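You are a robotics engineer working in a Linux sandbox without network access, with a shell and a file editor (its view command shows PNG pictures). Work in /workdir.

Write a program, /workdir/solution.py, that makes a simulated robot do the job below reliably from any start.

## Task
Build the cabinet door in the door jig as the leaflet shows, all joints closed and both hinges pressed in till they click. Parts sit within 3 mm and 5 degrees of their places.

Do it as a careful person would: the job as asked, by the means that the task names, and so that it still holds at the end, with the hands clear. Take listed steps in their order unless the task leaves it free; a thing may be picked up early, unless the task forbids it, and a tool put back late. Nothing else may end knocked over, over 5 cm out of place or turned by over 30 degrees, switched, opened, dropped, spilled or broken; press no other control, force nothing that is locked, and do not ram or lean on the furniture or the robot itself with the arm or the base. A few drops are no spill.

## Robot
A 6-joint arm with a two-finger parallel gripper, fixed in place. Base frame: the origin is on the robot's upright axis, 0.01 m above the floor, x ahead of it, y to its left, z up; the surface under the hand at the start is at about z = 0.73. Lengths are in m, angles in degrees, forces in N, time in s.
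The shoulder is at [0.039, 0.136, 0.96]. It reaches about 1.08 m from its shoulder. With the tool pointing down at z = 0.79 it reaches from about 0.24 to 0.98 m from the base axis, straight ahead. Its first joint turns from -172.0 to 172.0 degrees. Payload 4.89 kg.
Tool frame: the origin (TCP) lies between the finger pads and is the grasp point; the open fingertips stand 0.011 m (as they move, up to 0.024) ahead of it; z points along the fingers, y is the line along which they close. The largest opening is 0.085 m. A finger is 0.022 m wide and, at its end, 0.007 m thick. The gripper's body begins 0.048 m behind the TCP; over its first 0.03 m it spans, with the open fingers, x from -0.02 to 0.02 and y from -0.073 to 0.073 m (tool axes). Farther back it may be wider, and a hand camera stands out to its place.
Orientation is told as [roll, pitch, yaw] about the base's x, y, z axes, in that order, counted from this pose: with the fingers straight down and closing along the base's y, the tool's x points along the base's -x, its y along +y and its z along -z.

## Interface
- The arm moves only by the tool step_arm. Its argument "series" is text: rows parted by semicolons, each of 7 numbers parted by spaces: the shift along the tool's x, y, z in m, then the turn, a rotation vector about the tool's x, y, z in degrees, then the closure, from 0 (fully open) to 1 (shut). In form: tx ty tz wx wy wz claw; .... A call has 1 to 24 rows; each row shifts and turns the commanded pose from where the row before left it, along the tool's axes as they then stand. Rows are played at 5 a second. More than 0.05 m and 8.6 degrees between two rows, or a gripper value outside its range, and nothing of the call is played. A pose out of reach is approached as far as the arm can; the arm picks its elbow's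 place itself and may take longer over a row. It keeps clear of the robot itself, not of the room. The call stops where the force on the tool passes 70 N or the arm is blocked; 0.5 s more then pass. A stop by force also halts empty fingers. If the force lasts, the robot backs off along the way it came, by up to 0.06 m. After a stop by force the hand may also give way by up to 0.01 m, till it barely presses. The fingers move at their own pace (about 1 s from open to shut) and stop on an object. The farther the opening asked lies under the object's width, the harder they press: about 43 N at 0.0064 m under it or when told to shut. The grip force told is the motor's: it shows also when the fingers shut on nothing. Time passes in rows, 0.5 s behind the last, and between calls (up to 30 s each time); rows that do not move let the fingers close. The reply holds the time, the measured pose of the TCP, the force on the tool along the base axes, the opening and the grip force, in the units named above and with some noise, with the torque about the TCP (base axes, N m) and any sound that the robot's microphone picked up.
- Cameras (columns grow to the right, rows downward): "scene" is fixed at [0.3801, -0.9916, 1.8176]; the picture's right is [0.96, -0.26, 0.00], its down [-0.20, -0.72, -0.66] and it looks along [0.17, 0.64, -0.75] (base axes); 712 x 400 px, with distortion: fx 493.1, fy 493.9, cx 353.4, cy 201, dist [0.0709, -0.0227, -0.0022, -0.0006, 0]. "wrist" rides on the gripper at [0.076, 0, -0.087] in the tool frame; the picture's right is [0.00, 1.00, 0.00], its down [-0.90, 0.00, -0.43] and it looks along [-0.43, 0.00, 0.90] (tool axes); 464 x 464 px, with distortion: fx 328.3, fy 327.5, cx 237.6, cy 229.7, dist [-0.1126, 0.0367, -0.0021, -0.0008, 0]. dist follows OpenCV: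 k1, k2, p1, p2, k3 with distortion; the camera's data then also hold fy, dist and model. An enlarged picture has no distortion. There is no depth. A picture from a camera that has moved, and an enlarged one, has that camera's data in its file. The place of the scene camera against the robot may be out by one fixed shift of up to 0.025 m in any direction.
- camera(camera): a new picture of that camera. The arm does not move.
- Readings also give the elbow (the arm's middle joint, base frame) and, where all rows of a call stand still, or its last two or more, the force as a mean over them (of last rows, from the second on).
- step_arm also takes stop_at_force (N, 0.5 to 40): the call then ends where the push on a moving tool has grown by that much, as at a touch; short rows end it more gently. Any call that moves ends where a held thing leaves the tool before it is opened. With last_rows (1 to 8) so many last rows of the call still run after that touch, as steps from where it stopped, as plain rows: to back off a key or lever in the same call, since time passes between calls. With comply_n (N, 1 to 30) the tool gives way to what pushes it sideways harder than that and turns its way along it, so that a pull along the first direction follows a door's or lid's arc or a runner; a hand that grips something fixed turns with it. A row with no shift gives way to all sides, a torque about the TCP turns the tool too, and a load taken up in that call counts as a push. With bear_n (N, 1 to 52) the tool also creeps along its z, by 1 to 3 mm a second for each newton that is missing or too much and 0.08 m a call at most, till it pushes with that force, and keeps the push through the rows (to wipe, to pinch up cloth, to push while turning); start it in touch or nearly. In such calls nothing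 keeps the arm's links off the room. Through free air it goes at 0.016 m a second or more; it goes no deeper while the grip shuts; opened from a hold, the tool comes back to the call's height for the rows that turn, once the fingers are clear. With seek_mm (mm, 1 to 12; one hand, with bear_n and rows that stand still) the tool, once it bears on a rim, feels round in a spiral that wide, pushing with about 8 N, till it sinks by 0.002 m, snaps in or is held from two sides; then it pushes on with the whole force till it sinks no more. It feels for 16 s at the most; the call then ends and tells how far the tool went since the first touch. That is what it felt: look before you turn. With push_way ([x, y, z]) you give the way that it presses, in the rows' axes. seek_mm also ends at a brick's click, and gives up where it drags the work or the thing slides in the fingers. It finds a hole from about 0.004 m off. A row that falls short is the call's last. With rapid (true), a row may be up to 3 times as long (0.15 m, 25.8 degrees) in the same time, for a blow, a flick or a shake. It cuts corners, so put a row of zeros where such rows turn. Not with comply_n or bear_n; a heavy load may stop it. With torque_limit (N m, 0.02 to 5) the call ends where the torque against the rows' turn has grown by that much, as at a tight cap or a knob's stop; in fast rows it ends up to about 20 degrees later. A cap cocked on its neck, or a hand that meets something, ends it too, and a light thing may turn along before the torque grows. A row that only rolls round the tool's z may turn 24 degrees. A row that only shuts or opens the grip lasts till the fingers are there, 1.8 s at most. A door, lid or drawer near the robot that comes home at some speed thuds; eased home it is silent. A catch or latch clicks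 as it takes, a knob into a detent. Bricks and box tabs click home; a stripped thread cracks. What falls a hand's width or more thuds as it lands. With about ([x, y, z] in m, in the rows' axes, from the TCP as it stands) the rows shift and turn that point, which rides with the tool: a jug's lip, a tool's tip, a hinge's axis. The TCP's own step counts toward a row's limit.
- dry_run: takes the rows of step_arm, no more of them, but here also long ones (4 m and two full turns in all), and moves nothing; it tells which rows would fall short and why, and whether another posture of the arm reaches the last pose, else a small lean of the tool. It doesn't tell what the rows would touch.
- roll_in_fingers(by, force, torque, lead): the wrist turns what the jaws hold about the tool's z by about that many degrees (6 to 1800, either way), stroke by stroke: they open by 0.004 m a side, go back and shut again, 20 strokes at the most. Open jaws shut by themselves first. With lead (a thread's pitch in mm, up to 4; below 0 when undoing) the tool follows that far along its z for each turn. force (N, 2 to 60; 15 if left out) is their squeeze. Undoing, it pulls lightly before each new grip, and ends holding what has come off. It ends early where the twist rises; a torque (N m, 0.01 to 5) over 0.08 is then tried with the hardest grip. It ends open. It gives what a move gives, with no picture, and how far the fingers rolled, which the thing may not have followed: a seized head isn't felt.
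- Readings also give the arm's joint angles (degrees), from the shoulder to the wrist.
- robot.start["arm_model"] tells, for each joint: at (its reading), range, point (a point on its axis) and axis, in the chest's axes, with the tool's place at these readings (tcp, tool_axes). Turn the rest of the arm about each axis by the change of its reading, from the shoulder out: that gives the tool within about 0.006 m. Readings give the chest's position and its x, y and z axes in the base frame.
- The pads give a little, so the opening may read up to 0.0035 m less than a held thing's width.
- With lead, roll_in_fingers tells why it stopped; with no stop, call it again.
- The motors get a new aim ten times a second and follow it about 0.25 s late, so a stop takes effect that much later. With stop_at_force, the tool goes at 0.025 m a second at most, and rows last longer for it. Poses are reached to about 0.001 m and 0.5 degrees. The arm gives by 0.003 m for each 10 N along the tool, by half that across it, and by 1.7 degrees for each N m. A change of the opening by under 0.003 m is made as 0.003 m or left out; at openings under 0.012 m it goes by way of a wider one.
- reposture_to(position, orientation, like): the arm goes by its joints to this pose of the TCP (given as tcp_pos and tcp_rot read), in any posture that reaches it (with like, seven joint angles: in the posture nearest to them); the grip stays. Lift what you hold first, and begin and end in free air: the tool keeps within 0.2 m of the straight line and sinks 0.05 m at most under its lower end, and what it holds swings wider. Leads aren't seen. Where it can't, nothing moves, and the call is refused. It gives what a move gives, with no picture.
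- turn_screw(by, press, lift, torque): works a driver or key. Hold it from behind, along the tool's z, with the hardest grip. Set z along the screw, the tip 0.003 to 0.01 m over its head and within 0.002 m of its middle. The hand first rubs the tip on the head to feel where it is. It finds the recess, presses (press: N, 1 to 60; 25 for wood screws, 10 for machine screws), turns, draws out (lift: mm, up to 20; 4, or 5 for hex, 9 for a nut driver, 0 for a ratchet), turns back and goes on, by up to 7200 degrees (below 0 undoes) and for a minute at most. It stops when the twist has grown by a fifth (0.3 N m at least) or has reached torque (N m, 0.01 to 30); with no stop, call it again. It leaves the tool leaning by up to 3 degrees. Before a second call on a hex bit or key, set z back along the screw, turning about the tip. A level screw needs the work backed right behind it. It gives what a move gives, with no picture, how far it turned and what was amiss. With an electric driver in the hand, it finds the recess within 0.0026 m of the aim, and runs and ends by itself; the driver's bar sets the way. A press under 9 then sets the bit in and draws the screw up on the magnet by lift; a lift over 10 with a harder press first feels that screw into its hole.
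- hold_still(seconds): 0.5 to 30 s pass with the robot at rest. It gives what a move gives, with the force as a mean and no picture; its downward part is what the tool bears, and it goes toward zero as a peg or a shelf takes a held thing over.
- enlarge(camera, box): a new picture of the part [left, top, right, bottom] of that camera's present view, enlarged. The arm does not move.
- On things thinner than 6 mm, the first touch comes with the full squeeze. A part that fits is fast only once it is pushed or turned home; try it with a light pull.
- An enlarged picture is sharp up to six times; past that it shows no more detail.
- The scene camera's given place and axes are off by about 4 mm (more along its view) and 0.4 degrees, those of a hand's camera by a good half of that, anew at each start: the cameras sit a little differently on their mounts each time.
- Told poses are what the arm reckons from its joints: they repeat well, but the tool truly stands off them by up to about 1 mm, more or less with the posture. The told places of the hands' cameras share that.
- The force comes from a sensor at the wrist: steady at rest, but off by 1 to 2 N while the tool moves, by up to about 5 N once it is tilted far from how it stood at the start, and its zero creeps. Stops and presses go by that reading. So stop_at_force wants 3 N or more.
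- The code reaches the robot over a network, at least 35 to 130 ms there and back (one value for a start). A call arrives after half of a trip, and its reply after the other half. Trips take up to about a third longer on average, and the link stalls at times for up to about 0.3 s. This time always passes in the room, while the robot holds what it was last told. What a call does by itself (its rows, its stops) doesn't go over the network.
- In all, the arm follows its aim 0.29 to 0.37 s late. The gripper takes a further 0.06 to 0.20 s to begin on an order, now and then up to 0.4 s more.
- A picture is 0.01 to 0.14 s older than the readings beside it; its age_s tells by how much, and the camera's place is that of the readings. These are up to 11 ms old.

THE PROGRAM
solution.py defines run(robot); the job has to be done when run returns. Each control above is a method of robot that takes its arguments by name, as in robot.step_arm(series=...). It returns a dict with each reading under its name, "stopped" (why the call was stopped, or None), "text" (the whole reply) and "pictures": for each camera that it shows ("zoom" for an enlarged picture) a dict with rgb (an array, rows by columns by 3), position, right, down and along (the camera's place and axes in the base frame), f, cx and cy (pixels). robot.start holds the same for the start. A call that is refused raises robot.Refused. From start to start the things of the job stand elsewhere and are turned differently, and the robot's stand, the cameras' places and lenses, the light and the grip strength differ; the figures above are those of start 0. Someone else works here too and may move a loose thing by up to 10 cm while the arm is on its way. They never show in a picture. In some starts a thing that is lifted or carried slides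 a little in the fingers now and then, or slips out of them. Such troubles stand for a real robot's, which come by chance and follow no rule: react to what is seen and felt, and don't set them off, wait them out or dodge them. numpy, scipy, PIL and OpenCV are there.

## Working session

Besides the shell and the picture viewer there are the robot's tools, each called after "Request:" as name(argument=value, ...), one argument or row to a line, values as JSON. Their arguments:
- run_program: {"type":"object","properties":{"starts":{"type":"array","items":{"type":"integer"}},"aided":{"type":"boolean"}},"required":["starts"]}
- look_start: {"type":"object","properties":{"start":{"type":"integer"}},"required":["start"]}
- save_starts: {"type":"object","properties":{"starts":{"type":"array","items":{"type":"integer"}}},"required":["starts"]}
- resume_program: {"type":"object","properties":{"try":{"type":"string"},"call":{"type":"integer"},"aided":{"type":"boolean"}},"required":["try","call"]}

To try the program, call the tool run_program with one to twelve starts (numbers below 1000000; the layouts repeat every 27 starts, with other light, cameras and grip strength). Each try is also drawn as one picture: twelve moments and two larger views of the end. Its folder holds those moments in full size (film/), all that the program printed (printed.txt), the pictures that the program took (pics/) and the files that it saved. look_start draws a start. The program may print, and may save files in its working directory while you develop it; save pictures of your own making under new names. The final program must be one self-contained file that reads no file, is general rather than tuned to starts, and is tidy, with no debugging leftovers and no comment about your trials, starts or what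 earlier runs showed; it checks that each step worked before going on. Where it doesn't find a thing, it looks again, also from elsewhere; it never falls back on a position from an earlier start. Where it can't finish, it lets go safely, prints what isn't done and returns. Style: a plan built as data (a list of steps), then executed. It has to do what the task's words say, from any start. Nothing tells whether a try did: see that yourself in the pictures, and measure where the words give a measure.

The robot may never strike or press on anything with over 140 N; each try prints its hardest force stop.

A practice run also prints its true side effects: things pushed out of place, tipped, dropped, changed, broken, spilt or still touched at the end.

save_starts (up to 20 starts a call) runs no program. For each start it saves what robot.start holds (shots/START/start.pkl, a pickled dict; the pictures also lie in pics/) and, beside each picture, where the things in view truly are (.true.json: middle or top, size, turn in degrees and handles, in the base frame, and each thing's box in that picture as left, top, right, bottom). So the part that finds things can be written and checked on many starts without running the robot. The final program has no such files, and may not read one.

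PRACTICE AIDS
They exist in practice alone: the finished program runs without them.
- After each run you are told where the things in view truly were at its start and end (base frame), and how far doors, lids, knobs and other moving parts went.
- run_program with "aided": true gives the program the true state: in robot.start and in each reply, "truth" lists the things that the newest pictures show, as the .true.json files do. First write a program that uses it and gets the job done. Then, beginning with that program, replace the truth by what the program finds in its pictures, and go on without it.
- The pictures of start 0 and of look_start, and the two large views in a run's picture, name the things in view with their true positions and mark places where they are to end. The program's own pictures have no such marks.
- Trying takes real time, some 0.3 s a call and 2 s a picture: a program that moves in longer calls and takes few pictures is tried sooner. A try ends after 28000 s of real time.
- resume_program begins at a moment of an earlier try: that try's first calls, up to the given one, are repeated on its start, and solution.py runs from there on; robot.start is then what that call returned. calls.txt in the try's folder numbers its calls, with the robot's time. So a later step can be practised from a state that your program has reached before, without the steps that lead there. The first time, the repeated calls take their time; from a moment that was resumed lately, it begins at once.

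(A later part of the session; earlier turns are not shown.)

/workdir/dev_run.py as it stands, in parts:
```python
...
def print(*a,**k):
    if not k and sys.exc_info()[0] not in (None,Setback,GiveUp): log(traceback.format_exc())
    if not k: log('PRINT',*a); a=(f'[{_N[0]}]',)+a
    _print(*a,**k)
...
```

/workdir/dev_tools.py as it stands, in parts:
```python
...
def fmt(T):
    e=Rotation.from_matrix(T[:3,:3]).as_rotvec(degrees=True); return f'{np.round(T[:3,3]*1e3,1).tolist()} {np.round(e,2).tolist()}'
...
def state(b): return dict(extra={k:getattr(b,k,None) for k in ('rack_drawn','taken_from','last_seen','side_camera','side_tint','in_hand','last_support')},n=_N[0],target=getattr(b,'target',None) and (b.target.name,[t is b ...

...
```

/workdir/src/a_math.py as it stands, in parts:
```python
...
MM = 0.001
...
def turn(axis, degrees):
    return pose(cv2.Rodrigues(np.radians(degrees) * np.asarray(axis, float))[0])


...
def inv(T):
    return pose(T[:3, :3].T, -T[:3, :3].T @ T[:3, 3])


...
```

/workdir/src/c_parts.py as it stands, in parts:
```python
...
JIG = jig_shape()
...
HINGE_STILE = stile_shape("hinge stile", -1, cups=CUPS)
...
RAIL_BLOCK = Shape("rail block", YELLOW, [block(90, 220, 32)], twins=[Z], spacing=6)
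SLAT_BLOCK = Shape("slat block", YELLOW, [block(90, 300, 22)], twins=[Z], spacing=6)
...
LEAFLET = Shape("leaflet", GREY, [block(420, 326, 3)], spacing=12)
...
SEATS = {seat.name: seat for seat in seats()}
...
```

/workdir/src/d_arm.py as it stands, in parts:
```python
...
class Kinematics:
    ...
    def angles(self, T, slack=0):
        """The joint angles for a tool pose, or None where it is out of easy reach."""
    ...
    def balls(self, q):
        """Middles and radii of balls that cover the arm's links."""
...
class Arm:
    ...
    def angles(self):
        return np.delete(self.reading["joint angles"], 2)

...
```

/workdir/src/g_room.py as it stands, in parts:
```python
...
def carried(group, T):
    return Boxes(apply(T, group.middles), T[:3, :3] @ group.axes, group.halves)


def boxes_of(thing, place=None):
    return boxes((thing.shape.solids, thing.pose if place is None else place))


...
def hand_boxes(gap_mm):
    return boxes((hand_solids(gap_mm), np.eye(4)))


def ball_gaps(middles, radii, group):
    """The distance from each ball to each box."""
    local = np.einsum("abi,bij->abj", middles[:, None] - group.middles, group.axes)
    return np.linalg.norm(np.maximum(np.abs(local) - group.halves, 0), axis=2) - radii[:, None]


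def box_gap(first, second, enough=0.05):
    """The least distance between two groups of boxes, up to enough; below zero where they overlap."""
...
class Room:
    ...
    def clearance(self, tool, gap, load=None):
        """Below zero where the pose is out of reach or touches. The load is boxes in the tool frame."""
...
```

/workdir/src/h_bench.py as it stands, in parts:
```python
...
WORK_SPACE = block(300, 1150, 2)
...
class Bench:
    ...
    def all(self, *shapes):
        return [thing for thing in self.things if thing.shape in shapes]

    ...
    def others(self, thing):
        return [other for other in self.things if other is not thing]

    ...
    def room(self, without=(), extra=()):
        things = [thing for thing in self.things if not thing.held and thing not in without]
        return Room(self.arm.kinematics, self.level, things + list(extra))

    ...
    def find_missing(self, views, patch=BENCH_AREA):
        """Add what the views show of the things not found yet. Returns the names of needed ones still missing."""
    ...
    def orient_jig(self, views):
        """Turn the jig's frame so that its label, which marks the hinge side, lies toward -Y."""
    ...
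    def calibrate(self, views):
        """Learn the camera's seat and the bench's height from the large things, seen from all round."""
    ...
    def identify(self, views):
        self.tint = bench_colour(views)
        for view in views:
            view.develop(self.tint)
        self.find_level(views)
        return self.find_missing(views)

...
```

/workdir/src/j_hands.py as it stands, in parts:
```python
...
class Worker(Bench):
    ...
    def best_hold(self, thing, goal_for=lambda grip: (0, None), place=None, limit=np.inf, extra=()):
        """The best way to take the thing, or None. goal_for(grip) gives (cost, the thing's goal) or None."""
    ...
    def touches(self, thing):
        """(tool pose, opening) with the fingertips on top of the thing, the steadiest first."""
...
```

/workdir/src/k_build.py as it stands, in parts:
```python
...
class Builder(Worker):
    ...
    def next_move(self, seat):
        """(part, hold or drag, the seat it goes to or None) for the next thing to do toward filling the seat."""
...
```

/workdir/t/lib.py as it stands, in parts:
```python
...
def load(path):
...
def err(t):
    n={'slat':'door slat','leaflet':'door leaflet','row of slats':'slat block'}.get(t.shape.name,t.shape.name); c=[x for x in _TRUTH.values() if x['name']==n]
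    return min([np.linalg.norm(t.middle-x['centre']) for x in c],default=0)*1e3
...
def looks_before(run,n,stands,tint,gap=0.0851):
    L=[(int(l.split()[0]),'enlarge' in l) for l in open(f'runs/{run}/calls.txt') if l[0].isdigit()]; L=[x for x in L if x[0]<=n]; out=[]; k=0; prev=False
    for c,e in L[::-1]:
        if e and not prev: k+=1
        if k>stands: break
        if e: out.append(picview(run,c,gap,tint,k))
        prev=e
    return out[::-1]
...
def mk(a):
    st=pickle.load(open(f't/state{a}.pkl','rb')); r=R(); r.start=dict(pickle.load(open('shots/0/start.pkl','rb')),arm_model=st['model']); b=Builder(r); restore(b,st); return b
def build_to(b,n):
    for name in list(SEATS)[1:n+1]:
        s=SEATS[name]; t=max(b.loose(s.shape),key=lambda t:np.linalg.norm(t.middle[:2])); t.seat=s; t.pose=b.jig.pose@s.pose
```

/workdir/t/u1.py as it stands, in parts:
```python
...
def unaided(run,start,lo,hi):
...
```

```bash
cd /workdir && cat t/u1.py; echo ------; cat t/g1.py; echo -----; cat t/lib.py; echo ----; cat dev_run.py; cat dev_few.py; cat build.sh
```

```text
exec(open('/workdir/t/lib.py').read())
def unaided(run,start,lo,hi):
    r=R(); r.start=pickle.load(open(f'shots/{start}/start.pkl','rb')); b=Builder(r)
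    calls=[int(l.split()[0]) for l in open(f'runs/{run}/calls.txt') if 'enlarge' in l]
    V=[]
    for k,c in enumerate(calls[lo:hi]):
        j=picfile(run,c)
        if j['rgb'].shape[0]==j['rgb'].shape[1]: v=HandView(j,k,0.0851); v.call=c; V.append(v)
    _TRUTH.clear()
    for n in ('scene','wrist'):
        j=json.load(open(f'shots/{start}/pics/000_{n}.true.json')); L=j if isinstance(j,list) else j['things']
        _TRUTH.update({(t['name'],tuple(t['centre'])):t for t in L})
    return b,V
------
# collect end-rail refresh views from runs -> t/gr/RUN.pkl
exec(open('/workdir/t/lib.py').read())
os.makedirs('t/gr',exist_ok=True)
def collect(run):
    L=[l.split() for l in open(f'runs/{run}/calls.txt')]
    calls=[int(l[0]) for l in L if l[3]=='enlarge']
    fs=dict(zip(calls,sorted(glob.glob(f'runs/{run}/pics/*_zoom.png'),key=lambda f:int(os.path.basename(f).split('_')[0]))))
    def pic(c):
        j=json.load(open(fs[c][:-3]+'json')); j['rgb']=np.array(Image.open(fs[c]).convert('RGB')); return j
    r=R(); r.start=pickle.load(open('shots/0/start.pkl','rb')); b=Builder(r)
    V=[HandView(pic(c),k,0.0851) for k,c in enumerate(calls[:18])]
    b.tint=bench_colour(V)
    for v in V: v.develop(b.tint)
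    b.find_level(V)
    stands=[]
    for c in calls[18:260]:
        j=json.load(open(fs[c][:-3]+'json')); p=np.array(j['position'])
        if p[2]>1.3: continue
        if stands and np.abs(stands[-1][0]-p).max()<0.002: stands[-1][2].append(c)
        else: stands.append((p,unit(np.array(j['along'])-0.2*np.array(j['down'])),[c]))
    out=[]
    for A,B in zip(stands,stands[1:]):
        for d1,d2 in itertools.product((0.2,0.28),repeat=2):
            m=A[0]+d1*A[1]
            if np.linalg.norm(m-B[0]-d2*B[1])<0.006 and np.linalg.norm(A[0]-B[0])>0.03:
                W=[]
                for k,S in enumerate((A,B)):
                    for c in S[2]: v=HandView(pic(c),k,0.0851); v.develop(b.tint); v.call=c; W.append(v)
                ev=Evidence(b.eye,W,m[:2]-0.13,m[:2]+0.13,b.level)
                tr=[b.fitted(END_RAIL,T,W,COARSE+FINE[4:]) for T in ev.guesses(END_RAIL,6,lying_poses(END_RAIL))]
                tr+=[b.fitted(END_RAIL,shift(*m[:2],b.level)@turn(Z,a)@resting_poses(END_RAIL)[0],W,COARSE+FINE[4:]) for a in range(0,180,12)]
                t,l=max(tr,key=lambda p:p[1])
                if l>0.62 and np.linalg.norm(t.middle-m)<0.012: out.append((t.pose,l,[(pic(v.call),v.stand,v.call) for v in W]))
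    pickle.dump((b.eye.mount,b.tint,out),open(f't/gr/{run}.pkl','wb')); print(run,[(o[2][0][2],round(o[1],2)) for o in out],flush=True)
for run in sys.argv[1:]:
    try: collect(run)
    except Exception as e: print(run,'ERR',repr(e))
-----
import pickle,glob,sys,time,os
os.chdir('/workdir')
exec(compile(''.join(open(f).read() for f in sorted(glob.glob('src/*.py'))),'solution.py','exec'))
exec(open('dev_tools.py').read().replace("open('log.txt','w',buffering=1)","sys.stdout"))
np.set_printoptions(precision=3,suppress=True,linewidth=170)
class R: pass
def mkview(v,tint=None):
    T=v['told']; pic=dict(rgb=v['rgb'],f=v['f'],cx=v['centre'][0]+.5,cy=v['centre'][1]+.5,right=T[:3,0],down=T[:3,1],along=T[:3,2],position=T[:3,3])
    w=SideView(pic,v['stand'],v['gap'],T,v['tool'],v['balls']) if 'balls' in v else HandView(pic,v['stand'],v['gap']); w.call=v['call']
    if tint is not None: w.develop(tint)
    return w
def load(path):
    d=pickle.load(open(path,'rb')); r=R(); r.start=d['start']
    V=[mkview(v) for v in d['views']]
    b=Bench(r); b.tint=np.median(np.vstack([v.rgb[v.clear][::7] for v in V[4:8]]),0)
    for v in V: v.develop(b.tint)
    _TRUTH.clear()
    _TRUTH.update(d['truth'] if 'truth' in d else {(t['name'],tuple(t['centre'])):t for v in d['views'] for t in v['truth']})
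    _TRUTH.update({(t['name'],tuple(t['centre'])):t for t in d['start'].get('truth',[])})
    return b,V,d
def err(t):
    n={'slat':'door slat','leaflet':'door leaflet','row of slats':'slat block'}.get(t.shape.name,t.shape.name); c=[x for x in _TRUTH.values() if x['name']==n]
    return min([np.linalg.norm(t.middle-x['centre']) for x in c],default=0)*1e3
def sheet(ims,cols,out='t/a.png'):
    w,h=ims[0].size; S=Image.new('RGB',(w*cols,h*((len(ims)+cols-1)//cols)))
    for i,m in enumerate(ims): S.paste(m,(i%cols*w,i//cols*h))
    S.save(out)
import json
def picview(run,n,gap,tint,stand=0):
    calls=[int(l.split()[0]) for l in open(f'runs/{run}/calls.txt') if 'enlarge' in l]
    fs=sorted(glob.glob(f'runs/{run}/pics/*_zoom.png'),key=lambda f:int(os.path.basename(f).split('_')[0]))
    f=dict(zip(calls[::-1],fs[::-1]))[n]
    j=json.load(open(f[:-3]+'json')); j['rgb']=np.array(Image.open(f).convert('RGB'))
    v=HandView(j,stand,gap); v.develop(tint); v.call=n; return v
def offline(path):
    st=pickle.load(open('runs/'+path,'rb')); st=st.get('state',st); r=R()
    r.start=dict(pickle.load(open('shots/0/start.pkl','rb')),arm_model=st['model']); b=Builder(r); restore(b,st); return b
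Eye.fit=_fit

import re
def unfmt(s):
    a,b=re.findall(r'\[([^\]]*)\]',s)[:2]
    return pose(Rotation.from_rotvec(eval(b),degrees=True).as_matrix(),np.array(eval(a))/1e3)
def ck_before(run,n): return run+'/ck%d.pkl'%max(c for c in [int(re.findall(r'ck(\d+)',f)[0]) for f in glob.glob(f'runs/{run}/ck*.pkl')] if c<=n)
def looks_before(run,n,stands,tint,gap=0.0851):
    L=[(int(l.split()[0]),'enlarge' in l) for l in open(f'runs/{run}/calls.txt') if l[0].isdigit()]; L=[x for x in L if x[0]<=n]; out=[]; k=0; prev=False
    for c,e in L[::-1]:
        if e and not prev: k+=1
        if k>stands: break
        if e: out.append(picview(run,c,gap,tint,k))
        prev=e
    return out[::-1]
def picfile(run,n):
    calls=[int(l.split()[0]) for l in open(f'runs/{run}/calls.txt') if 'enlarge' in l]
    fs=sorted(glob.glob(f'runs/{run}/pics/*_zoom.png'),key=lambda f:int(os.path.basename(f).split('_')[0]))
    f=dict(zip(calls[::-1],fs[::-1]))[n]
    j=json.load(open(f[:-3]+'json')); j['rgb']=np.array(Image.open(f).convert('RGB')); return j
def door_views_before(run,n,b,gap=0.0851):
    L=[(int(l.split()[0]),'enlarge' in l) for l in open(f'runs/{run}/calls.txt') if l[0].isdigit()]; L=[x for x in L if x[0]<=n]
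    while not L[-1][1]: L.pop()
    cs=[]
    while L[-1][1]: cs.insert(0,L.pop()[0])
    V=[]
    for c in cs:
        j=picfile(run,c)
        if j['rgb'].shape[0]==j['rgb'].shape[1]: v=HandView(j,0,gap); v.develop(b.tint)
        else:
            tool=V[0].tool; q=b.arm.kinematics.angles(tool,20); v=SideView(j,SIDE_STAND,gap,b.side_camera,tool,b.arm.kinematics.balls(q)); v.develop(b.side_tint)
        v.call=c; V.append(v)
    return V
def inspections(run):
    "(call, seat name, outcome) of the first inspection in each step"
    out=[]; step=None
    for l in open(f'runs/{run}/log.txt'):
        m=re.match(r'\[(\d+) \d+s\] +(.*)',l)
        if not m: continue
        n,t=int(m[1]),m[2]
        if t.startswith('STEP fit the'): step=re.match(r'STEP fit the (.*) t=',t)[1]
        elif step and (t.startswith('inspect') or 'set in anew' in t or 'is not in its seat' in t): out.append((n,step,t[-40:].strip()))
    return out
def mk(a):
    st=pickle.load(open(f't/state{a}.pkl','rb')); r=R(); r.start=dict(pickle.load(open('shots/0/start.pkl','rb')),arm_model=st['model']); b=Builder(r); restore(b,st); return b
def build_to(b,n):
    for name in list(SEATS)[1:n+1]:
        s=SEATS[name]; t=max(b.loose(s.shape),key=lambda t:np.linalg.norm(t.middle[:2])); t.seat=s; t.pose=b.jig.pose@s.pose
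----
import os,sys
def _wrap(cls,name,show):
    f=getattr(cls,name)
    def g(s,*a,**k):
        t0=time.process_time(); r=f(s,*a,**k); log(' ',name,show(s,r,*a),'cpu %.0f'%(time.process_time()-t0)); return r
    setattr(cls,name,g)
_wrap(Builder,'next_move',lambda s,r,seat:f'{r[0].shape.name} {r[1] and (fmt(r[1].tool),r[1].gap,r[1].vector.round(3))}' if not isinstance(r[1],Hold) else f'{r[0].shape.name} seat={r[2] and (r[2] is seat or fmt(r[2].pose))} cost {r[1].cost:.1f} grip {fmt(r[1].grip.tool)} open {r[1].opening*1e3:.0f} rock {apart(r[1].rock,np.eye(4))[1]:.0f}')
_wrap(Builder,'refresh',lambda s,r,t:f'{t.shape.name} {fmt(t.pose)} {verr(t)}')
_wrap(Builder,'take',lambda s,r,t,h:f'gap {s.arm.gap*1e3:.1f}/{h.grip.width*1e3:.1f}')
_wrap(Builder,'line_up',lambda s,r,seat,n:f'goal {fmt(inv(s.jig.pose@seat.pose)@r)} at {fmt(inv(s.jig.pose@seat.pose)@s.held.place(s.arm.at))}')
_wrap(Builder,'lower',lambda s,r,seat,n:f'{r} {door(s,s.held)} {dforce(s)}')
_wrap(Builder,'press',lambda s,r,seat,n:f'{r} {door(s,s.held)} {dforce(s)}')
_wrap(Builder,'inspect',lambda s,r,t:f'{t.seat and t.seat.name} {r} {truth(s,{"slat":"door slat"}.get(t.shape.name,t.shape.name))}')
_JS=[]
for _n in ('joint_support','topmost'):
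    def _g(s,*a,_f=getattr(Eye,_n)): _JS.append(_f(s,*a)); return _JS[-1]
    setattr(Eye,_n,_g)
_sj=Builder.sight_joined
def sj(s,t,seat,side):
    _JS.clear(); r=_sj(s,t,seat,side); log('  joined',seat.name,r[0],'home %.2f else %.2f'%(_JS[0],max(_JS[2:]))); return r
Builder.sight_joined=sj
_gt=Eye.groove_true
def gt(s,t,*a):
    r=_gt(s,t,*a); log('  groove',t.shape.name,'%.2f'%r); return r
Eye.groove_true=gt
_wrap(Builder,'find_missing',lambda s,r,v,*p:f'{r} {[(t.shape.name,verr(t)) for t in s.things[-1:]]}')
_wrap(Builder,'touch_down',lambda s,r,*v:f'tip {(s.arm.at[2,3]-finger_reach(s.arm.gap)-s.level)*1e3:.1f} F {s.arm.force}')
_wrap(Builder,'put_down',lambda s,r,p:fmt(p))
_wrap(Builder,'survey',lambda s,r:f'{versus(s)} {fmt(s.eye.mount)} {s.level:.4f} {fmt(s.jig.pose)} side {fmt(inv(camera_pose(s.robot.start["pictures"]["scene"]))@s.side_camera)}')
_wrap(Arm,'feed',lambda s,r,*a:f'{r} {fmt(s.at)} F {s.force} T {s.torque}')
_print=print
def print(*a,**k):
    if not k and sys.exc_info()[0] not in (None,Setback,GiveUp): log(traceback.format_exc())
    if not k: log('PRINT',*a); a=(f'[{_N[0]}]',)+a
    _print(*a,**k)
_carry=carry_out
_rec=Builder.recover
def rec(s):
    check(s,'recover'); _rec(s); pickle.dump(state(s),open(f'rec{_N[0]}.pkl','wb'))
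Builder.recover=rec
def carry_out(b,step,tries):
    if step.action is Builder.__mro__[2].survey or step.title.startswith('find'):
        if b.things: return True
        step=step._replace(action=Builder.survey)
    elif step.arguments and b.seated(step.arguments[0]) and _RES: return True
    else: check(b,step.title)
    if _RES:
        _RES[0]-=1
        if _RES[0]<0: return True
    log('STEP',step.title,'t=%.0f'%b.arm.reading['time'])
    try: return _carry(b,step,tries)
    finally:
        if step.title.startswith('find'): pickle.dump(dict(views=_VIEWS,start=b.robot.start,truth=_TRUTH,state=state(b)),open('survey.pkl','wb'))
        _VIEWS.clear()
_run=run; _RES=[]
def run(robot):
    global Builder
    if 'arm_model' in robot.start and robot.start['time']<0.01: b=Builder(Spy(robot))
    else:
        L=[l.split() for l in open('/workdir/resume.txt') if l.strip()]
        p,n=min(L,key=lambda l:np.linalg.norm(pickle.load(open('/workdir/runs/'+l[0],'rb'))['aim'][:3,3]-robot.start['tcp_pos']))
        b=resumed(robot,p); _RES.append(int(n))
        if b.last_seen is not None: b.recover()
    B=Builder; init=B.__init__
    B.__init__=lambda s,r:setattr(s,'__dict__',b.__dict__)
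    try: _run(robot)
    except Exception: log(traceback.format_exc()); print('ERR',traceback.format_exc()[-300:])
    if b.jig: check(b,'end')
TRIES=4
#!/bin/bash
# usage: build.sh            -> final program
#        build.sh dev_x.py   -> sources + dev tools + that run file
cd /workdir
if [ -z "$1" ]; then cat src/*.py > solution.py; else cat src/*.py dev_tools.py "$@" > solution.py; fi
python3 -c "import ast;ast.parse(open('solution.py').read())" && wc -l solution.py
```

```bash
cd /workdir && cat src/c_parts.py && sed -n 1,75p src/d_arm.py; test -d shots/1030 && echo have1030
```

```text
# ---------------------------------------------------------------- the kit (mm)

PALE, YELLOW, GREEN, GREY = range(4)


def rectangle(x, y, z):
    return [(x[0], y[0], z), (x[1], y[0], z), (x[1], y[1], z), (x[0], y[1], z)]


def jig_shape():
    solids = [block(440, 90, (-12, 0))]
    for end in (1, -1):
        foot, top = end * np.array([195.8, 213.8]), end * np.array([198.8, 210.8])
        solids.append(layers((foot, 55.8, 0), (foot, 55.8, 25), (top, 55.8, 28)))
        for side in (1, -1):
            run, foot, top = (end * 85, end * 195), side * np.array([9.9, 27.9]), side * np.array([12.9, 24.9])
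            solids.append(layers((run, foot, 0), (run, foot, 25), (run, top, 28)))
    return Shape("door jig", YELLOW, solids, [(LABEL, Z)], spacing=6)


def stile_shape(name, groove_side, cups=()):
    """Two walls and, between them, the back, the groove's floor from mortise to mortise and the ends."""
    core = [(390, (-25, 1))] + [(np.multiply(x, end), z) for end in (1, -1)
                                for x, z in (((11.5, 153.5), (1, 16)), ((186.5, 195), (1, 25)))]
    solids = [block(390, (3.55, 9.5), 50), block(390, (-9.5, -3.55), 50)]
    solids += [block(x, 7.1, np.multiply(z, groove_side)) for x, z in core]
    outlines = []
    for x in cups:
        outlines += [(ring(x, -9.5, 2.5, 35.4), -Y)] + [(ring(x + d, -9.5, -3.5, 8.8, 10), -Y) for d in (-24, 24)]
    return Shape(name, PALE, solids, outlines, [] if cups else [Z])


def rail_shape(name, width, grooves):
    tenon = width - 18
    core = (-width / 2 if grooves == 1 else -tenon / 2, tenon / 2)
    solids = [block(width, (3.55, 9.5), 144), block(width, (-9.5, -3.55), 144), block(core, 19, 144),
              layers((tenon - 3, 3.6, -94), (tenon, 6.35, -91.5), (tenon, 6.35, 91.5), (tenon - 3, 3.6, 94))]
    return Shape(name, PALE, solids, twins=[X] if grooves == 1 else [X, Y, Z], spacing=3.5)


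def hinge_shape():
    rim = ((12.9, 18.7), (29.6, 3), (30.9, 0.5), (30.9, -11), (29.9, -13), (27.9, -14))
    flange = [(side * x, y, z) for side in (1, -1) for y in (-1.7, 0) for x, z in rim]
    arm = [(side * x, y, z) for side in (1, -1) for y in (-62.6, -11.7)
           for x, z in ((7.5, 1.5), (8.75, 2.7), (8.75, 14.2), (7.5, 15.4))]
    cup = ring(0, 0, 0, 34.6) + ring(0, 8.8, 0, 34.6) + ring(0, 11.3, 0, 30.6)
    dowels = [ring(x, 0, -6, 7.6, 15) + ring(x, 8, -6, 7.6, 15) + ring(x, 10, -6, 5.2, 15) for x in (-24, 24)]
    solids = [Solid(corners) for corners in (arm, flange, cup, *dowels)] + [block(12.5, (-12.5, -1.7), (0.2, 11.2))]
    return Shape("cup hinge", GREY, solids, spacing=2.5)


CUPS = (105, -105)
LABEL = rectangle((-65, 65), (-42, -26), 0)
JIG = jig_shape()
PLAIN_STILE = stile_shape("plain stile", 1)
HINGE_STILE = stile_shape("hinge stile", -1, cups=CUPS)
END_RAIL = rail_shape("end rail", 50, grooves=1)
CENTER_RAIL = rail_shape("center rail", 40, grooves=2)
SLAT = Shape("slat", GREEN, [layers((136, 3, -19.75), (139, 6, -17.25), (139, 6, 17.25), (136, 3, 19.75))],
             twins=[X, Y, Z], spacing=3.5)
HINGE = hinge_shape()
RAIL_BLOCK = Shape("rail block", YELLOW, [block(90, 220, 32)], twins=[Z], spacing=6)
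SLAT_BLOCK = Shape("slat block", YELLOW, [block(90, 300, 22)], twins=[Z], spacing=6)
RACK_SLOTS = [shift(0, (36 * i - 126) * MM, 18.75 * MM) for i in range(8)]
SLAT_ROW = Shape("row of slats", GREEN, [Solid(apply(slot, SLAT.corners) / MM) for slot in RACK_SLOTS],
                 twins=[Z], spacing=6)
LEAFLET = Shape("leaflet", GREY, [block(420, 326, 3)], spacing=12)


def laid(shape, rotation, lift=0.0):
    """The pose with this rotation in which the shape's lowest point is at the height lift."""
    return shift(z=lift - apply(rotation, shape.corners)[:, 2].min()) @ rotation


def on_face(normal):
    """A rotation that turns this outward normal down."""
    return pose(Rotation.align_vectors([-Z], [normal])[0].as_matrix())


@functools.lru_cache(maxsize=None)
def resting_poses(shape):
    """The ways in which the shape can lie on a level top."""
    if shape is LEAFLET:
        return [laid(shape, turn(X, 54))]
    if shape is SLAT_ROW:
        return resting_poses(SLAT_BLOCK)
    if shape is HINGE:
        planes = ConvexHull(shape.corners).equations[:, :3]
        rough = [(0, -0.28, -0.96), Y, (0, -0.05, 1), (0.68, -0.1, 0.72), (-0.68, -0.1, 0.72)]
        faces = [planes[(planes @ normal).argmax()] for normal in rough]
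    else:
        faces = {END_RAIL: [Y, X, -X], CENTER_RAIL: [Y, X], SLAT: [-Z, Y], PLAIN_STILE: [-Z, Y, Z],
                 HINGE_STILE: [Y, -Y, -Z, Z]}.get(shape, [-Z])
    return [laid(shape, on_face(normal)) for normal in faces]


def usual_poses(shape):
    return resting_poses(shape)[:1]


@functools.lru_cache(maxsize=None)
def lying_poses(shape):
    """The resting poses, and those lying on other things or leaning on low ones."""
    poses = resting_poses(shape) + [shift(z=11 * MM) @ T for T in resting_poses(shape)]
    if shape is not HINGE:
        slopes = np.degrees(np.arcsin(np.array([16, 33, 52, 73]) * MM / (2 * shape.radius)))
        poses += [slanted(shape, 0, 0, lift) for lift in (19, 30, 39)]
        poses += [slanted(shape, 0, roll, 0) for roll in (18, 36, 60)]
        poses += [slanted(shape, slope, 0, 0) for slope in slopes]
        poses += [slanted(shape, 1.5 * slope, 0, 12) for slope in slopes[:2]]
    return poses


def slanted(shape, slope, roll, lift):
    """A board lying on its face, rolled about its length, with one end raised and all lifted (mm)."""
    long, across = (Z, X) if shape in (END_RAIL, CENTER_RAIL) else (X, Z)
    return laid(shape, on_face(Y) @ turn(across, slope) @ turn(long, roll), lift * MM)


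def tippings(shape, place):
    """A lying pose, then the poses from which a board falls into it: raised about either of its long edges."""
    size, down = np.ptp(shape.corners, axis=0), -place[2, :3]
    long = np.eye(3)[size.argmax()]
    yield place
    for side in (1, -1) if shape is not HINGE and abs(down[1]) > 0.9 else ():
        edge = shift(*(down + side * np.cross(long, down)) * size / 2)
        yield place @ edge @ turn(long, -55 * side) @ inv(edge)


@functools.lru_cache(maxsize=None)
def fallen_poses(shape):
    """Further poses in which a part may come to rest after a fall."""
    if shape is HINGE:
        changes = [(X, 0, 20), (X, 0, 31), (X, 0, 39), *itertools.product((X, Y), (20, -20), [0])]
        return [laid(shape, turn(axis, tilt) @ T, lift * MM)
                for T in resting_poses(shape) for axis, tilt, lift in changes]
    slopes = np.degrees(np.arcsin(np.array([0, 14, 28, 42, 60, 85, 110]) * MM / (2 * shape.radius)))
    rolls = range(-180, 180, 30) if shape is HINGE_STILE else range(-90, 91, 30 if shape is PLAIN_STILE else 18)
    return [slanted(shape, slope, roll, lift) for roll in rolls
            for lift, count in ((0, 7), (12, 3), (22, 2)) for slope in slopes[:count]]


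KIT = {JIG: 1, PLAIN_STILE: 1, HINGE_STILE: 1, END_RAIL: 2, CENTER_RAIL: 1, HINGE: 2,
       SLAT: 8, SLAT_BLOCK: 1, RAIL_BLOCK: 1, LEAFLET: 1}

# A part goes into its seat along a way, over a stroke (mm) from its first touch at the joints (mm, by the
# seats that receive it). The hand may let go of it where no more than the coast (mm) is left.
Seat = namedtuple("Seat", "name shape pose way stroke coast joints")


def seats():
    yield Seat("jig", JIG, np.eye(4), -Z, 0, 0, {})
    yield Seat("plain stile", PLAIN_STILE, shift(z=0.025), -Z, 28, 0, {"jig": (0, 0, 28)})
    for name, shape, x in (("center", CENTER_RAIL, 0), ("left", END_RAIL, -170), ("right", END_RAIL, 170)):
        place = shift(x * MM, 0, 0.122) @ turn(Z, 180 * (x > 0))
        yield Seat(f"{name} rail", shape, place, -Z, 22, 0, {"plain stile": (x, 0, 50)})
    for bay, side in (("left", -1), ("right", 1)):
        joints = {f"{bay} rail": (side * 152, 0, 216), "center rail": (side * 13, 0, 216)}
        for i, foot in enumerate(41 + 39.5 * np.arange(4)):
            place = shift(side * 0.0825, 0, (foot + 19.75) * MM)
            yield Seat(f"{bay} slat {i + 1}", SLAT, place, -Z, 216 - foot, 182 - foot, joints)
    tenons = {"left rail": (-170, 0, 216), "center rail": (0, 0, 216), "right rail": (170, 0, 216)}
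    yield Seat("hinge stile", HINGE_STILE, shift(z=0.219), -Z, 22, 17, tenons)
    for name, x in zip(("right hinge", "left hinge"), CUPS):
        yield Seat(name, HINGE, shift(x * MM, -0.0095, 0.2215), Y, 11.3, 0, {"hinge stile": (x, -9.5, 221.5)})


SEATS = {seat.name: seat for seat in seats()}

# Where a stile that lies on the wrong side is set down to be gripped anew: leaning on the jig's front,
# or on the rails with its cups to the back.
HEEL = shift(0, 9.5 * MM, -25 * MM)
DETOURS = {PLAIN_STILE: [SEATS["plain stile"]._replace(pose=shift(y=-42.3 * MM) @ turn(X, -30) @ inv(HEEL), stroke=4)],
           HINGE_STILE: [SEATS["hinge stile"]._replace(pose=SEATS["hinge stile"].pose @ turn(Z, 180))]}
# How closing fingers may rock a leaning part about its foot.
ROCKING = {PLAIN_STILE: [heel @ turn(X, 16) @ inv(heel) for heel in (HEEL, turn(Z, 180) @ HEEL)]}
# For parts that look nearly the same from both edges: the turn that brings X onto the grooved edge.
GROOVES = {END_RAIL: np.eye(4), PLAIN_STILE: turn(Y, -90), HINGE_STILE: turn(Y, 90)}


# ---------------------------------------------------------------- the arm

OPEN = 0.0851
CAMERA = shift(0.0754, 0.0003, -0.0862) @ turn(Y, -25.5) @ turn(Z, 90)


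def finger_reach(gap):
    """How far the fingertips stand ahead of the TCP at this opening."""
    return min(0.0243, np.sqrt(0.0571 ** 2 - (gap / 2 - 0.005) ** 2) - 0.032)


@functools.lru_cache(maxsize=None)
def hand_solids(gap_mm):
    """The hand in the tool frame: two pads, then the rest of the fingers, the body and the camera."""
    half, tip = gap_mm / 2, finger_reach(gap_mm * MM) / MM
    finger = [(22, (half, half + 7.5), (tip - 37.5, tip)),
              (15, (half + 7, half + 13.5), (tip - 41, tip - 6)),
              (28, (half + 1, half + 18), (tip - 58, tip - 38)),
              (28, (half + 15, half + 32), (tip - 62, tip - 44)),
              (39, (half * 0.5, half * 0.55 + 51), (tip - 80, tip - 56))]
    solids = [block(x, np.sort(np.multiply(y, side)), z) for x, y, z in finger for side in (1, -1)]
    return solids + [block(39, 130 + gap_mm * 0.2, (-95, -48)), block(75, 75, (-196, -99)),
                     block((-53, -30), 36, (-123, -83)), block((38, 72), 10, (-127, -102)),
                     block((66, 98), 25, (-115, -82))]


class Kinematics:
    """Joint angles (degrees) against tool poses, elbow up and wrist not flipped."""

    def __init__(self, start):
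        model = start["arm_model"]
        point, axis = np.array(model["point"]), np.array(model["axis"])
        sideways = axis[1]

        def length(a, b):
            return np.linalg.norm(np.cross(point[b] - point[a], sideways))

        self.shoulder = point[0] + start["chest position"]
        self.upper, self.fore = length(1, 3), length(3, 4)
        self.wrist = (point[5] - point[6]) @ axis[5]
        self.offset = (point[6] - point[0]) @ sideways
        self.hand = (model["tcp"] - point[5]) @ axis[6]
        self.low, self.high = np.delete(np.array(model["range"]), 2, 0).T + [[4], [-4]]
        self.low[2], self.high[2] = 14, 150
        self.low[3] = 15
        self.low[5], self.high[5] = self.low[5] - 2, self.high[5] + 2
        self.low[4], self.high[4] = 22, 158

    def angles(self, T, slack=0):
        """The joint angles for a tool pose, or None where it is out of easy reach."""
        w = T[:3, 3] - self.hand * T[:3, 2] - self.shoulder
        span = np.hypot(w[0], w[1])
        if span < 0.22:
            return None
        base = heading(w) - np.degrees(np.arcsin(self.offset / span))
        M = turn(Z, -base)[:3, :3] @ T[:3, :3] * [-1, 1, -1]
        lean, roll = np.arctan2(M[0, 2], M[2, 2]), np.arctan2(M[1, 0], M[1, 1])
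        swing = -np.arcsin(np.clip(M[1, 2], -1, 1))
        out = np.sqrt(span ** 2 - self.offset ** 2) - self.wrist * np.cos(lean)
        up = w[2] + self.wrist * np.sin(lean)
        cosine = (out ** 2 + up ** 2 - self.upper ** 2 - self.fore ** 2) / (2 * self.upper * self.fore)
        if abs(cosine) > 1:
            return None
        elbow = np.arccos(cosine)
        lift = np.arctan2(out, up) - np.arctan2(self.fore * np.sin(elbow), self.upper + self.fore * cosine)
        q = np.r_[base, np.degrees([lift, elbow, lift + elbow - lean, np.pi / 2 - swing, -roll])]
        return q if np.all(q >= self.low - slack) and np.all(q <= self.high + slack) else None

    def frames(self, q):
        """The frames of the shoulder, the elbow, the first and the last wrist joint, and the tool."""
        shoulder = moved(turn(Z, q[0]) @ turn(Y, q[1]), self.shoulder)
        elbow = shoulder @ shift(z=self.upper) @ turn(Y, q[2])
        first = elbow @ shift(z=self.fore) @ turn(Y, -q[3])
        last = first @ shift(self.wrist, self.offset) @ turn(X, 90 - q[4])
        return shoulder, elbow, first, last, last @ shift(z=-self.hand) @ tool_down(-q[5])
```

Request:
save_starts(
  starts=[1030],
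)

```text
shots/1030: start.pkl, pics/000_scene.true.json, pics/000_wrist.true.json
```

```bash
cd /workdir; grep -n "def state" -A14 dev_tools.py; grep -n "def restore" -A12 dev_tools.py; ls t/state*.pkl | tr '\n' ' '; cat > t/v1.py <<'E'
exec(open('/workdir/t/u1.py').read())
run='060_start1030'
b,V=unaided(run,1030,0,18)
print(b.identify(V))
b.jig,=b.all(JIG); b.jig.seat=SEATS['jig']
b.orient_jig(V); b.calibrate(V)
corners = np.vstack([thing.corners for thing in b.things] + [b.jig.middle + WORK_SPACE.corners])
b.area = ConvexHull(corners[corners[:, 2] < b.level + 0.03, :2]).equations
for t in b.things: print(t.shape.name,fmt(t.pose),round(err(t),1))
build_to(b,12)
pickle.dump(state(b),open('t/state1030.pkl','wb'))
E
time python3 t/v1.py
```

```text
42:def state(b): return dict(extra={k:getattr(b,k,None) for k in ('rack_drawn','taken_from','last_seen','side_camera','side_tint','in_hand','last_support')},n=_N[0],target=getattr(b,'target',None) and (b.target.name,[t is b.target for t in [SEATS[b.target.name],*DETOURS.get(b.target.shape,())]].index(True)),things=[(t.shape.name,t.pose,t.held,t.seat and t.seat.name) for t in b.things],grip=getattr(b,'grip',None) and tuple(b.grip),level=b.level,tint=b.tint,area=b.area,mount=b.eye.mount,aim=b.arm.aim,opening=b.arm.opening,pictures={n:dict(p,rgb=np.zeros(p['rgb'].shape[:2]+(0,))) for n,p in b.robot.start['pictures'].items()},model=b.robot.start['arm_model'])
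43-
44-SHAPES={s.name:s for s in (JIG,PLAIN_STILE,HINGE_STILE,END_RAIL,CENTER_RAIL,SLAT,HINGE,RAIL_BLOCK,SLAT_BLOCK,LEAFLET)}
45-def restore(b,st):
46-    b.things=[]
47-    for n,p,h,s in st['things']:
48-        t=Thing(SHAPES[n],p); t.held=h; t.seat=SEATS.get(s); b.things.append(t)
49-    b.level,b.tint,b.area,b.eye.mount=st['level'],st['tint'],st['area'],st['mount']; b.jig,=b.all(JIG)
50-    b.jig.seat=SEATS['jig']; b.arm.aim=st['aim']; b.arm.opening=st['opening']
51-    b.target=st.get('target') and [SEATS[st['target'][0]],*DETOURS.get(SEATS[st['target'][0]].shape,())][st['target'][1]]; b.grip=st.get('grip') and Grip(*st['grip']); b.__dict__.update({k:v for k,v in st.get('extra',{}).items() if v is not None})
52-def keep_views(): pickle.dump(_VIEWS,open('views.pkl','wb'))
53-def check(b,tag=''): pickle.dump(state(b),open(f'ck{_N[0]}.pkl','wb')); log('checkpoint',_N[0],tag)
54-def resumed(robot,path):
55-    st=pickle.load(open('/workdir/runs/'+path,'rb')); st=st.get('state',st)
56-    spy=Spy(robot); spy.start=dict(robot.start,arm_model=st['model'],pictures=st['pictures'])
45:def restore(b,st):
46-    b.things=[]
47-    for n,p,h,s in st['things']:
48-        t=Thing(SHAPES[n],p); t.held=h; t.seat=SEATS.get(s); b.things.append(t)
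49-    b.level,b.tint,b.area,b.eye.mount=st['level'],st['tint'],st['area'],st['mount']; b.jig,=b.all(JIG)
50-    b.jig.seat=SEATS['jig']; b.arm.aim=st['aim']; b.arm.opening=st['opening']
51-    b.target=st.get('target') and [SEATS[st['target'][0]],*DETOURS.get(SEATS[st['target'][0]].shape,())][st['target'][1]]; b.grip=st.get('grip') and Grip(*st['grip']); b.__dict__.update({k:v for k,v in st.get('extra',{}).items() if v is not None})
52-def keep_views(): pickle.dump(_VIEWS,open('views.pkl','wb'))
53-def check(b,tag=''): pickle.dump(state(b),open(f'ck{_N[0]}.pkl','wb')); log('checkpoint',_N[0],tag)
54-def resumed(robot,path):
55-    st=pickle.load(open('/workdir/runs/'+path,'rb')); st=st.get('state',st)
56-    spy=Spy(robot); spy.start=dict(robot.start,arm_model=st['model'],pictures=st['pictures'])
57-    b=Builder(spy); restore(b,st); _N[0]=st.get('n',0); return b
t/state0.pkl t/state1.pkl t/state10.pkl t/state11.pkl t/state12.pkl t/state13.pkl t/state14.pkl t/state15.pkl t/state16.pkl t/state2.pkl t/state20.pkl t/state3.pkl t/state4.pkl t/state5.pkl t/state6.pkl t/state7.pkl t/state8.pkl t/state9.pkl []
slat block [809.3, -510.3, 759.9] [-0.09, 0.06, 91.47] 0.0
slat [934.6, -507.3, 779.6] [0.33, 0.06, 92.0] 1.1
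slat [898.5, -506.5, 780.1] [0.84, 0.64, 91.94] 1.3
slat [862.6, -504.3, 780.0] [0.62, 0.58, 91.97] 1.4
slat [826.8, -509.8, 780.2] [0.63, 0.26, 92.03] 1.9
slat [791.0, -508.2, 779.8] [0.07, 0.01, 91.97] 1.5
slat [755.1, -511.6, 779.8] [0.05, 0.32, 92.03] 1.4
slat [719.1, -511.8, 779.8] [-0.17, -0.06, 92.02] 1.8
slat [682.9, -512.1, 779.6] [-0.46, 0.28, 91.66] 1.4
hinge stile [599.1, -220.0, 758.0] [-68.66, -68.7, 69.67] 1.5
plain stile [705.6, -205.1, 774.1] [-0.45, -0.33, 96.48] 0.7
door jig [807.4, -189.9, 760.8] [0.0, 0.0, -93.35] 0.0
rail block [798.0, 88.2, 764.9] [-0.2, -0.19, 80.27] 1.0
leaflet [1118.8, -56.4, 890.6] [46.24, -47.88, -85.0] 0.0
end rail [901.4, -172.8, 766.2] [-68.05, -60.36, 66.01] 1.4
center rail [741.6, -169.3, 765.8] [-91.16, -16.68, -2.56] 0.7
end rail [927.7, -8.0, 758.8] [-88.29, 20.8, -22.48] 0.7
cup hinge [757.0, 216.4, 765.8] [4.61, -22.36, -158.46] 1.6
cup hinge [591.5, 79.6, 765.6] [16.72, 3.41, 20.45] 1.2
real	0m47.300s
user	0m49.336s
sys	0m0.584s
```

```bash
cd /workdir && cat > t/v2.py <<'E'
exec(open('/workdir/t/lib.py').read())
run='060_start1030'
b=mk(1030)
st,=b.all(HINGE_STILE); b.things.remove(st)
P={}
for n in (700,724,754,773):
    V=looks_before(run,n,2,b.tint)
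    print([v.call for v in V],b.find_missing(V))
    t=b.things.pop(); P[n]=t.pose; print(n,fmt(t.pose),fmt(inv(b.jig.pose)@t.pose), 'gaps',{o.shape.name:round(box_gap(boxes_of(t),boxes_of(o))*1e3) for o in b.all(LEAFLET,JIG,SLAT_BLOCK,RAIL_BLOCK)})
pickle.dump(P,open('t/p1030.pkl','wb'))
E
time python3 t/v2.py
```

```text
[697, 699, 700] []
700 [915.1, -209.1, 758.0] [69.5, -76.1, -71.23] [12.8, 108.7, -2.8] [93.87, -1.51, -1.56] gaps {'slat block': 50, 'door jig': 32, 'rail block': 37, 'leaflet': 50}
[721, 723, 724] []
724 [904.1, -208.4, 758.4] [72.14, 63.5, 64.0] [12.8, 97.7, -2.3] [4.28, 124.61, 125.77] gaps {'slat block': 50, 'door jig': 14, 'rail block': 36, 'leaflet': 50}
[750, 751, 753] []
754 [961.8, -229.6, 759.3] [63.68, -78.22, -77.47] [30.6, 156.5, -1.5] [90.34, -6.6, -6.47] gaps {'slat block': 36, 'door jig': 50, 'rail block': 50, 'leaflet': 10}
[770, 772, 773] []
773 [962.0, -229.9, 758.9] [63.77, -78.11, -77.54] [30.9, 156.7, -1.9] [90.31, -6.47, -6.53] gaps {'slat block': 36, 'door jig': 50, 'rail block': 50, 'leaflet': 10}
real	2m29.139s
user	2m29.379s
sys	0m0.542s
```

```bash
cd /workdir && cat > t/v3.py <<'E'
exec(open('/workdir/t/lib.py').read())
b=mk(1030); P=pickle.load(open('t/p1030.pkl','rb'))
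st,=b.all(HINGE_STILE); seat=SEATS['hinge stile']
for n in (700,724,754):
  for flip in (0,180):
    st.pose=P[n]@turn(Y,flip); t0=time.time()
    th,m,tg=b.next_move(seat)
    print(n,flip,'any hold',b.best_hold(st) and round(b.best_hold(st).cost,1),type(m).__name__, tg and (tg is seat), (fmt(m.grip.tool),m.cost,fmt(m.goal)) if isinstance(m,Hold) else m and (fmt(m.tool),m.gap,m.vector), 'touches',sum(1 for t,g in b.touches(st) if b.room([st]).clearance(t,g)>0.002),round(time.time()-t0))
E
time python3 t/v3.py
```

```text
700 0 any hold 1.0 Hold None ('[7.3, 21.4, 0.0] [89.0, -15.69, -15.69]', np.float64(7.185), '[660.0, -215.0, 758.3] [67.67, -71.74, -71.74]') touches 61 2
700 180 any hold 1.0 Hold None ('[-7.3, 21.4, 0.0] [89.0, 15.69, 15.69]', np.float64(7.185), '[660.0, -215.0, 758.3] [67.67, -71.74, -71.74]') touches 61 3
724 0 any hold 1.0 Hold False ('[-37.3, 21.4, 0.0] [89.0, 15.69, 15.69]', np.float64(1.9962746684260968), '[807.4, -189.9, 979.8] [0.0, -0.0, 86.65]') touches 76 1
724 180 any hold 1.0 Hold False ('[37.3, 21.4, 0.0] [-20.53, -116.4, 116.4]', np.float64(1.3699999999999999), '[807.4, -189.9, 979.8] [0.0, -0.0, 86.65]') touches 76 1
754 0 any hold None NoneType None None touches 0 5
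754 180 any hold None NoneType None None touches 0 5
real	0m16.794s
user	0m16.922s
sys	0m0.064s
```

```bash
cd /workdir && sed -n 75,100p src/d_arm.py; grep -n "def tool_down" -A6 src/a_math.py; cat > t/v4.py <<'E'
exec(open('/workdir/t/lib.py').read())
b=mk(1030); P=pickle.load(open('t/p1030.pkl','rb'))
st,=b.all(HINGE_STILE); seat=SEATS['hinge stile']
st.pose=P[754]; room=b.room([st]); K=b.arm.kinematics
print(K.shoulder,K.low,K.high,K.upper,K.fore,K.wrist,K.offset,K.hand)
T=list(b.touches(st)); print(len(T))
import collections; C=collections.Counter()
for tool,gap in T:
    q=K.angles(tool)
    if q is None: C['reach']+=1; continue
    m,r=K.balls(q); hand=carried(hand_boxes(round(gap/MM)),tool)
    w=[]
    for o in b.others(st):
        if ball_gaps(m,r,boxes_of(o)).min()-5*MM<2*MM: w.append('arm-'+o.shape.name)
        if box_gap(hand,boxes_of(o))<2*MM: w.append('hand-'+o.shape.name)
    C[tuple(sorted(set(w)))]+=1
    if len(set(w))<3: print(fmt(tool),gap,q.round(),set(w),round(room.clearance(tool,gap)*1e3))
print(C)
E
time python3 t/v4.py | tail -50
```

```text
        return shoulder, elbow, first, last, last @ shift(z=-self.hand) @ tool_down(-q[5])

    def tool(self, q):
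        return self.frames(q)[-1]

    def balls(self, q):
        """Middles and radii of balls that cover the arm's links."""
        _, elbow, first, last, _ = self.frames(q)
        links = [(elbow, (0, 0, 0), (0, 0.14, 0), 3), (elbow, (0, 0.007, 0.06), (0, 0.007, self.fore - 0.03), 9),
                 (first, (0, -0.02, 0), (0, 0.1, 0), 5), (first, (-0.025, self.offset, 0), (0.07, self.offset, 0), 4),
                 (last, (0, 0, 0.025), (0, 0, -0.065), 4)]
        middles = np.vstack([apply(frame, np.linspace(*run)) for frame, *run in links])
        return middles, np.r_[[0.07] * 3, [0.052] * 11, [0.045] * 11]


class Arm:
    """Plays tool poses as rows and keeps track of the commanded pose."""

    def __init__(self, robot):
        self.robot = robot
        self.kinematics = Kinematics(robot.start)
        self.reading = robot.start
        self.aim = self.at
        self.opening = self.gap
        self.heard = ""

97:def tool_down(yaw=0.0, pitch=0.0):
98-    """The tool pointing down, pitched toward its camera's side and then yawed."""
99-    return turn(Z, yaw) @ turn(Y, pitch + 180)
100-
101-
[0.06 0.   0.96] [-166.  -91.   14.   15.   22. -173.] [166. 108. 150. 269. 158. 173.] 0.42501561458886145 0.3919339390366393 0.10002485000000004 0.13403191 0.24197560000000004
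322
[953.6, -227.9, 793.6] [173.64, -17.73, 33.75] 0.045 [-24.  63.  54. 138.  85. 169.] {'arm-center rail', 'arm-slat'} -31
[953.6, -227.9, 793.6] [16.06, 157.27, -3.12] 0.045 [-24.  63.  54. 138.  85. -11.] {'arm-center rail', 'arm-slat'} -31
[952.9, -227.7, 795.4] [173.64, -17.73, 33.75] 0 [-24.  62.  54. 138.  85. 169.] {'arm-center rail', 'arm-slat'} -30
[952.9, -227.7, 795.4] [16.06, 157.27, -3.12] 0 [-24.  62.  54. 138.  85. -11.] {'arm-center rail', 'arm-slat'} -30
[937.9, -304.3, 793.7] [173.64, -17.73, 33.75] 0.045 [-29.  64.  52. 136.  84. 164.] {'arm-center rail', 'arm-slat'} -14
[933.5, -303.4, 793.4] [167.54, -17.11, 52.82] 0.045 [-30.  61.  64. 159.  79. 165.] {'arm-slat', 'hand-slat'} -38
[941.9, -305.1, 794.6] [177.39, -18.12, 15.52] 0 [-28.  70.  32. 112.  87. 164.] {'arm-end rail'} -2
[941.9, -305.1, 794.6] [17.28, 169.17, -1.51] 0 [-28.  70.  32. 112.  87. -16.] {'arm-end rail'} -2
[937.1, -304.1, 795.4] [173.64, -17.73, 33.75] 0 [-29.  63.  52. 136.  84. 164.] {'arm-slat'} -12
[937.1, -304.1, 795.4] [16.06, 157.27, -3.12] 0 [-29.  63.  52. 136.  84. -16.] {'arm-slat', 'hand-slat'} -12
[932.4, -303.1, 795.0] [167.54, -17.11, 52.82] 0 [-30.  61.  64. 159.  79. 165.] {'arm-slat', 'hand-slat'} -38
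[973.8, -152.4, 792.6] [17.28, 169.17, -1.51] 0.045 [-18.  69.  36. 115.  89.  -6.] {'arm-center rail', 'arm-slat'} -13
[969.4, -151.5, 793.5] [16.06, 157.27, -3.12] 0.045 [-18.  63.  54. 138.  87.  -6.] {'arm-center rail', 'arm-slat'} -24
[965.0, -150.6, 793.3] [14.74, 144.36, -4.65] 0.045 [-19.  61.  66. 161.  86.  -6.] {'arm-slat'} -35
[973.5, -152.3, 794.5] [17.28, 169.17, -1.51] 0 [-18.  69.  36. 114.  89.  -6.] {'arm-center rail', 'arm-slat'} -11
[968.7, -151.3, 795.3] [16.06, 157.27, -3.12] 0 [-19.  62.  54. 138.  87.  -6.] {'arm-center rail', 'arm-slat'} -22
[963.9, -150.4, 794.9] [14.74, 144.36, -4.65] 0 [-19.  60.  66. 161.  86.  -6.] {'arm-slat'} -33
[930.1, -362.4, 794.7] [177.39, -18.12, 15.52] 0 [-32.  73.  27. 109.  87. 160.] {'arm-end rail'} -7
[930.1, -362.4, 794.7] [17.28, 169.17, -1.51] 0 [-32.  73.  27. 109.  87. -20.] {'arm-end rail'} -7
[925.3, -361.4, 795.5] [173.64, -17.73, 33.75] 0 [-33.  65.  48. 134.  82. 160.] {'arm-slat', 'arm-end rail'} -12
[975.8, -93.1, 794.9] [14.74, 144.36, -4.65] 0 [-15.  61.  65. 161.  88.  -2.] {'arm-slat', 'arm-end rail'} -34
[960.5, -229.3, 793.7] [173.64, -17.73, 33.75] 0.045 [-24.  64.  52. 137.  85. 169.] {'arm-center rail', 'arm-slat'} -35
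[960.5, -229.3, 793.7] [16.06, 157.27, -3.12] 0.045 [-24.  64.  52. 137.  85. -11.] {'arm-center rail', 'arm-slat'} -35
[959.8, -229.1, 795.4] [173.64, -17.73, 33.75] 0 [-24.  63.  52. 137.  85. 169.] {'arm-center rail', 'arm-slat'} -34
[959.8, -229.1, 795.4] [16.06, 157.27, -3.12] 0 [-24.  63.  52. 137.  85. -11.] {'arm-center rail', 'arm-slat'} -34
[946.8, -226.5, 793.5] [173.64, -17.73, 33.75] 0.045 [-24.  61.  56. 139.  85. 169.] {'arm-center rail', 'arm-slat'} -32
[950.8, -227.3, 794.5] [177.39, -18.12, 15.52] 0 [-23.  67.  39. 116.  88. 169.] {'arm-center rail', 'arm-end rail'} -13
[950.8, -227.3, 794.5] [17.28, 169.17, -1.51] 0 [-23.  67.  39. 116.  88. -11.] {'arm-center rail', 'arm-end rail'} -13
[946.1, -226.3, 795.3] [173.64, -17.73, 33.75] 0 [-24.  61.  56. 139.  85. 169.] {'arm-center rail', 'arm-slat'} -30
[922.2, -400.6, 794.7] [177.39, -18.12, 15.52] 0 [-34.  76.  21. 106.  86. 158.] {'arm-end rail'} -9
[922.2, -400.6, 794.7] [17.28, 169.17, -1.51] 0 [-34.  76.  21. 106.  86. -22.] {'hand-end rail', 'arm-end rail'} -9
[917.4, -399.6, 795.5] [173.64, -17.73, 33.75] 0 [-35.  66.  45. 132.  81. 158.] {'arm-slat', 'arm-end rail'} -24
[983.7, -54.9, 794.8] [14.74, 144.36, -4.65] 0 [-12.  62.  63. 160.  90.  -0.] {'arm-slat', 'arm-end rail'} -47
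Counter({'reach': 250, ('arm-center rail', 'arm-end rail', 'arm-slat'): 16, ('arm-center rail', 'arm-slat'): 15, ('arm-center rail', 'arm-slat', 'hand-center rail', 'hand-slat'): 8, ('arm-end rail',): 5, ('arm-center rail', 'arm-slat', 'hand-center rail', 'hand-plain stile', 'hand-slat'): 4, ('arm-end rail', 'arm-slat'): 4, ('arm-slat', 'hand-slat'): 3, ('arm-slat',): 3, ('arm-end rail', 'arm-slat', 'hand-end rail', 'hand-slat'): 3, ('arm-slat', 'hand-plain stile', 'hand-slat'): 2, ('arm-end rail', 'arm-slat', 'hand-end rail', 'hand-plain stile', 'hand-slat'): 2, ('arm-center rail', 'arm-slat', 'hand-center rail'): 2, ('arm-center rail', 'arm-end rail'): 2, ('arm-center rail', 'arm-slat', 'hand-slat'): 1, ('arm-end rail', 'hand-end rail'): 1, ('arm-end rail', 'arm-slat', 'hand-end rail'): 1})
real	0m0.812s
user	0m0.974s
sys	0m0.036s
```

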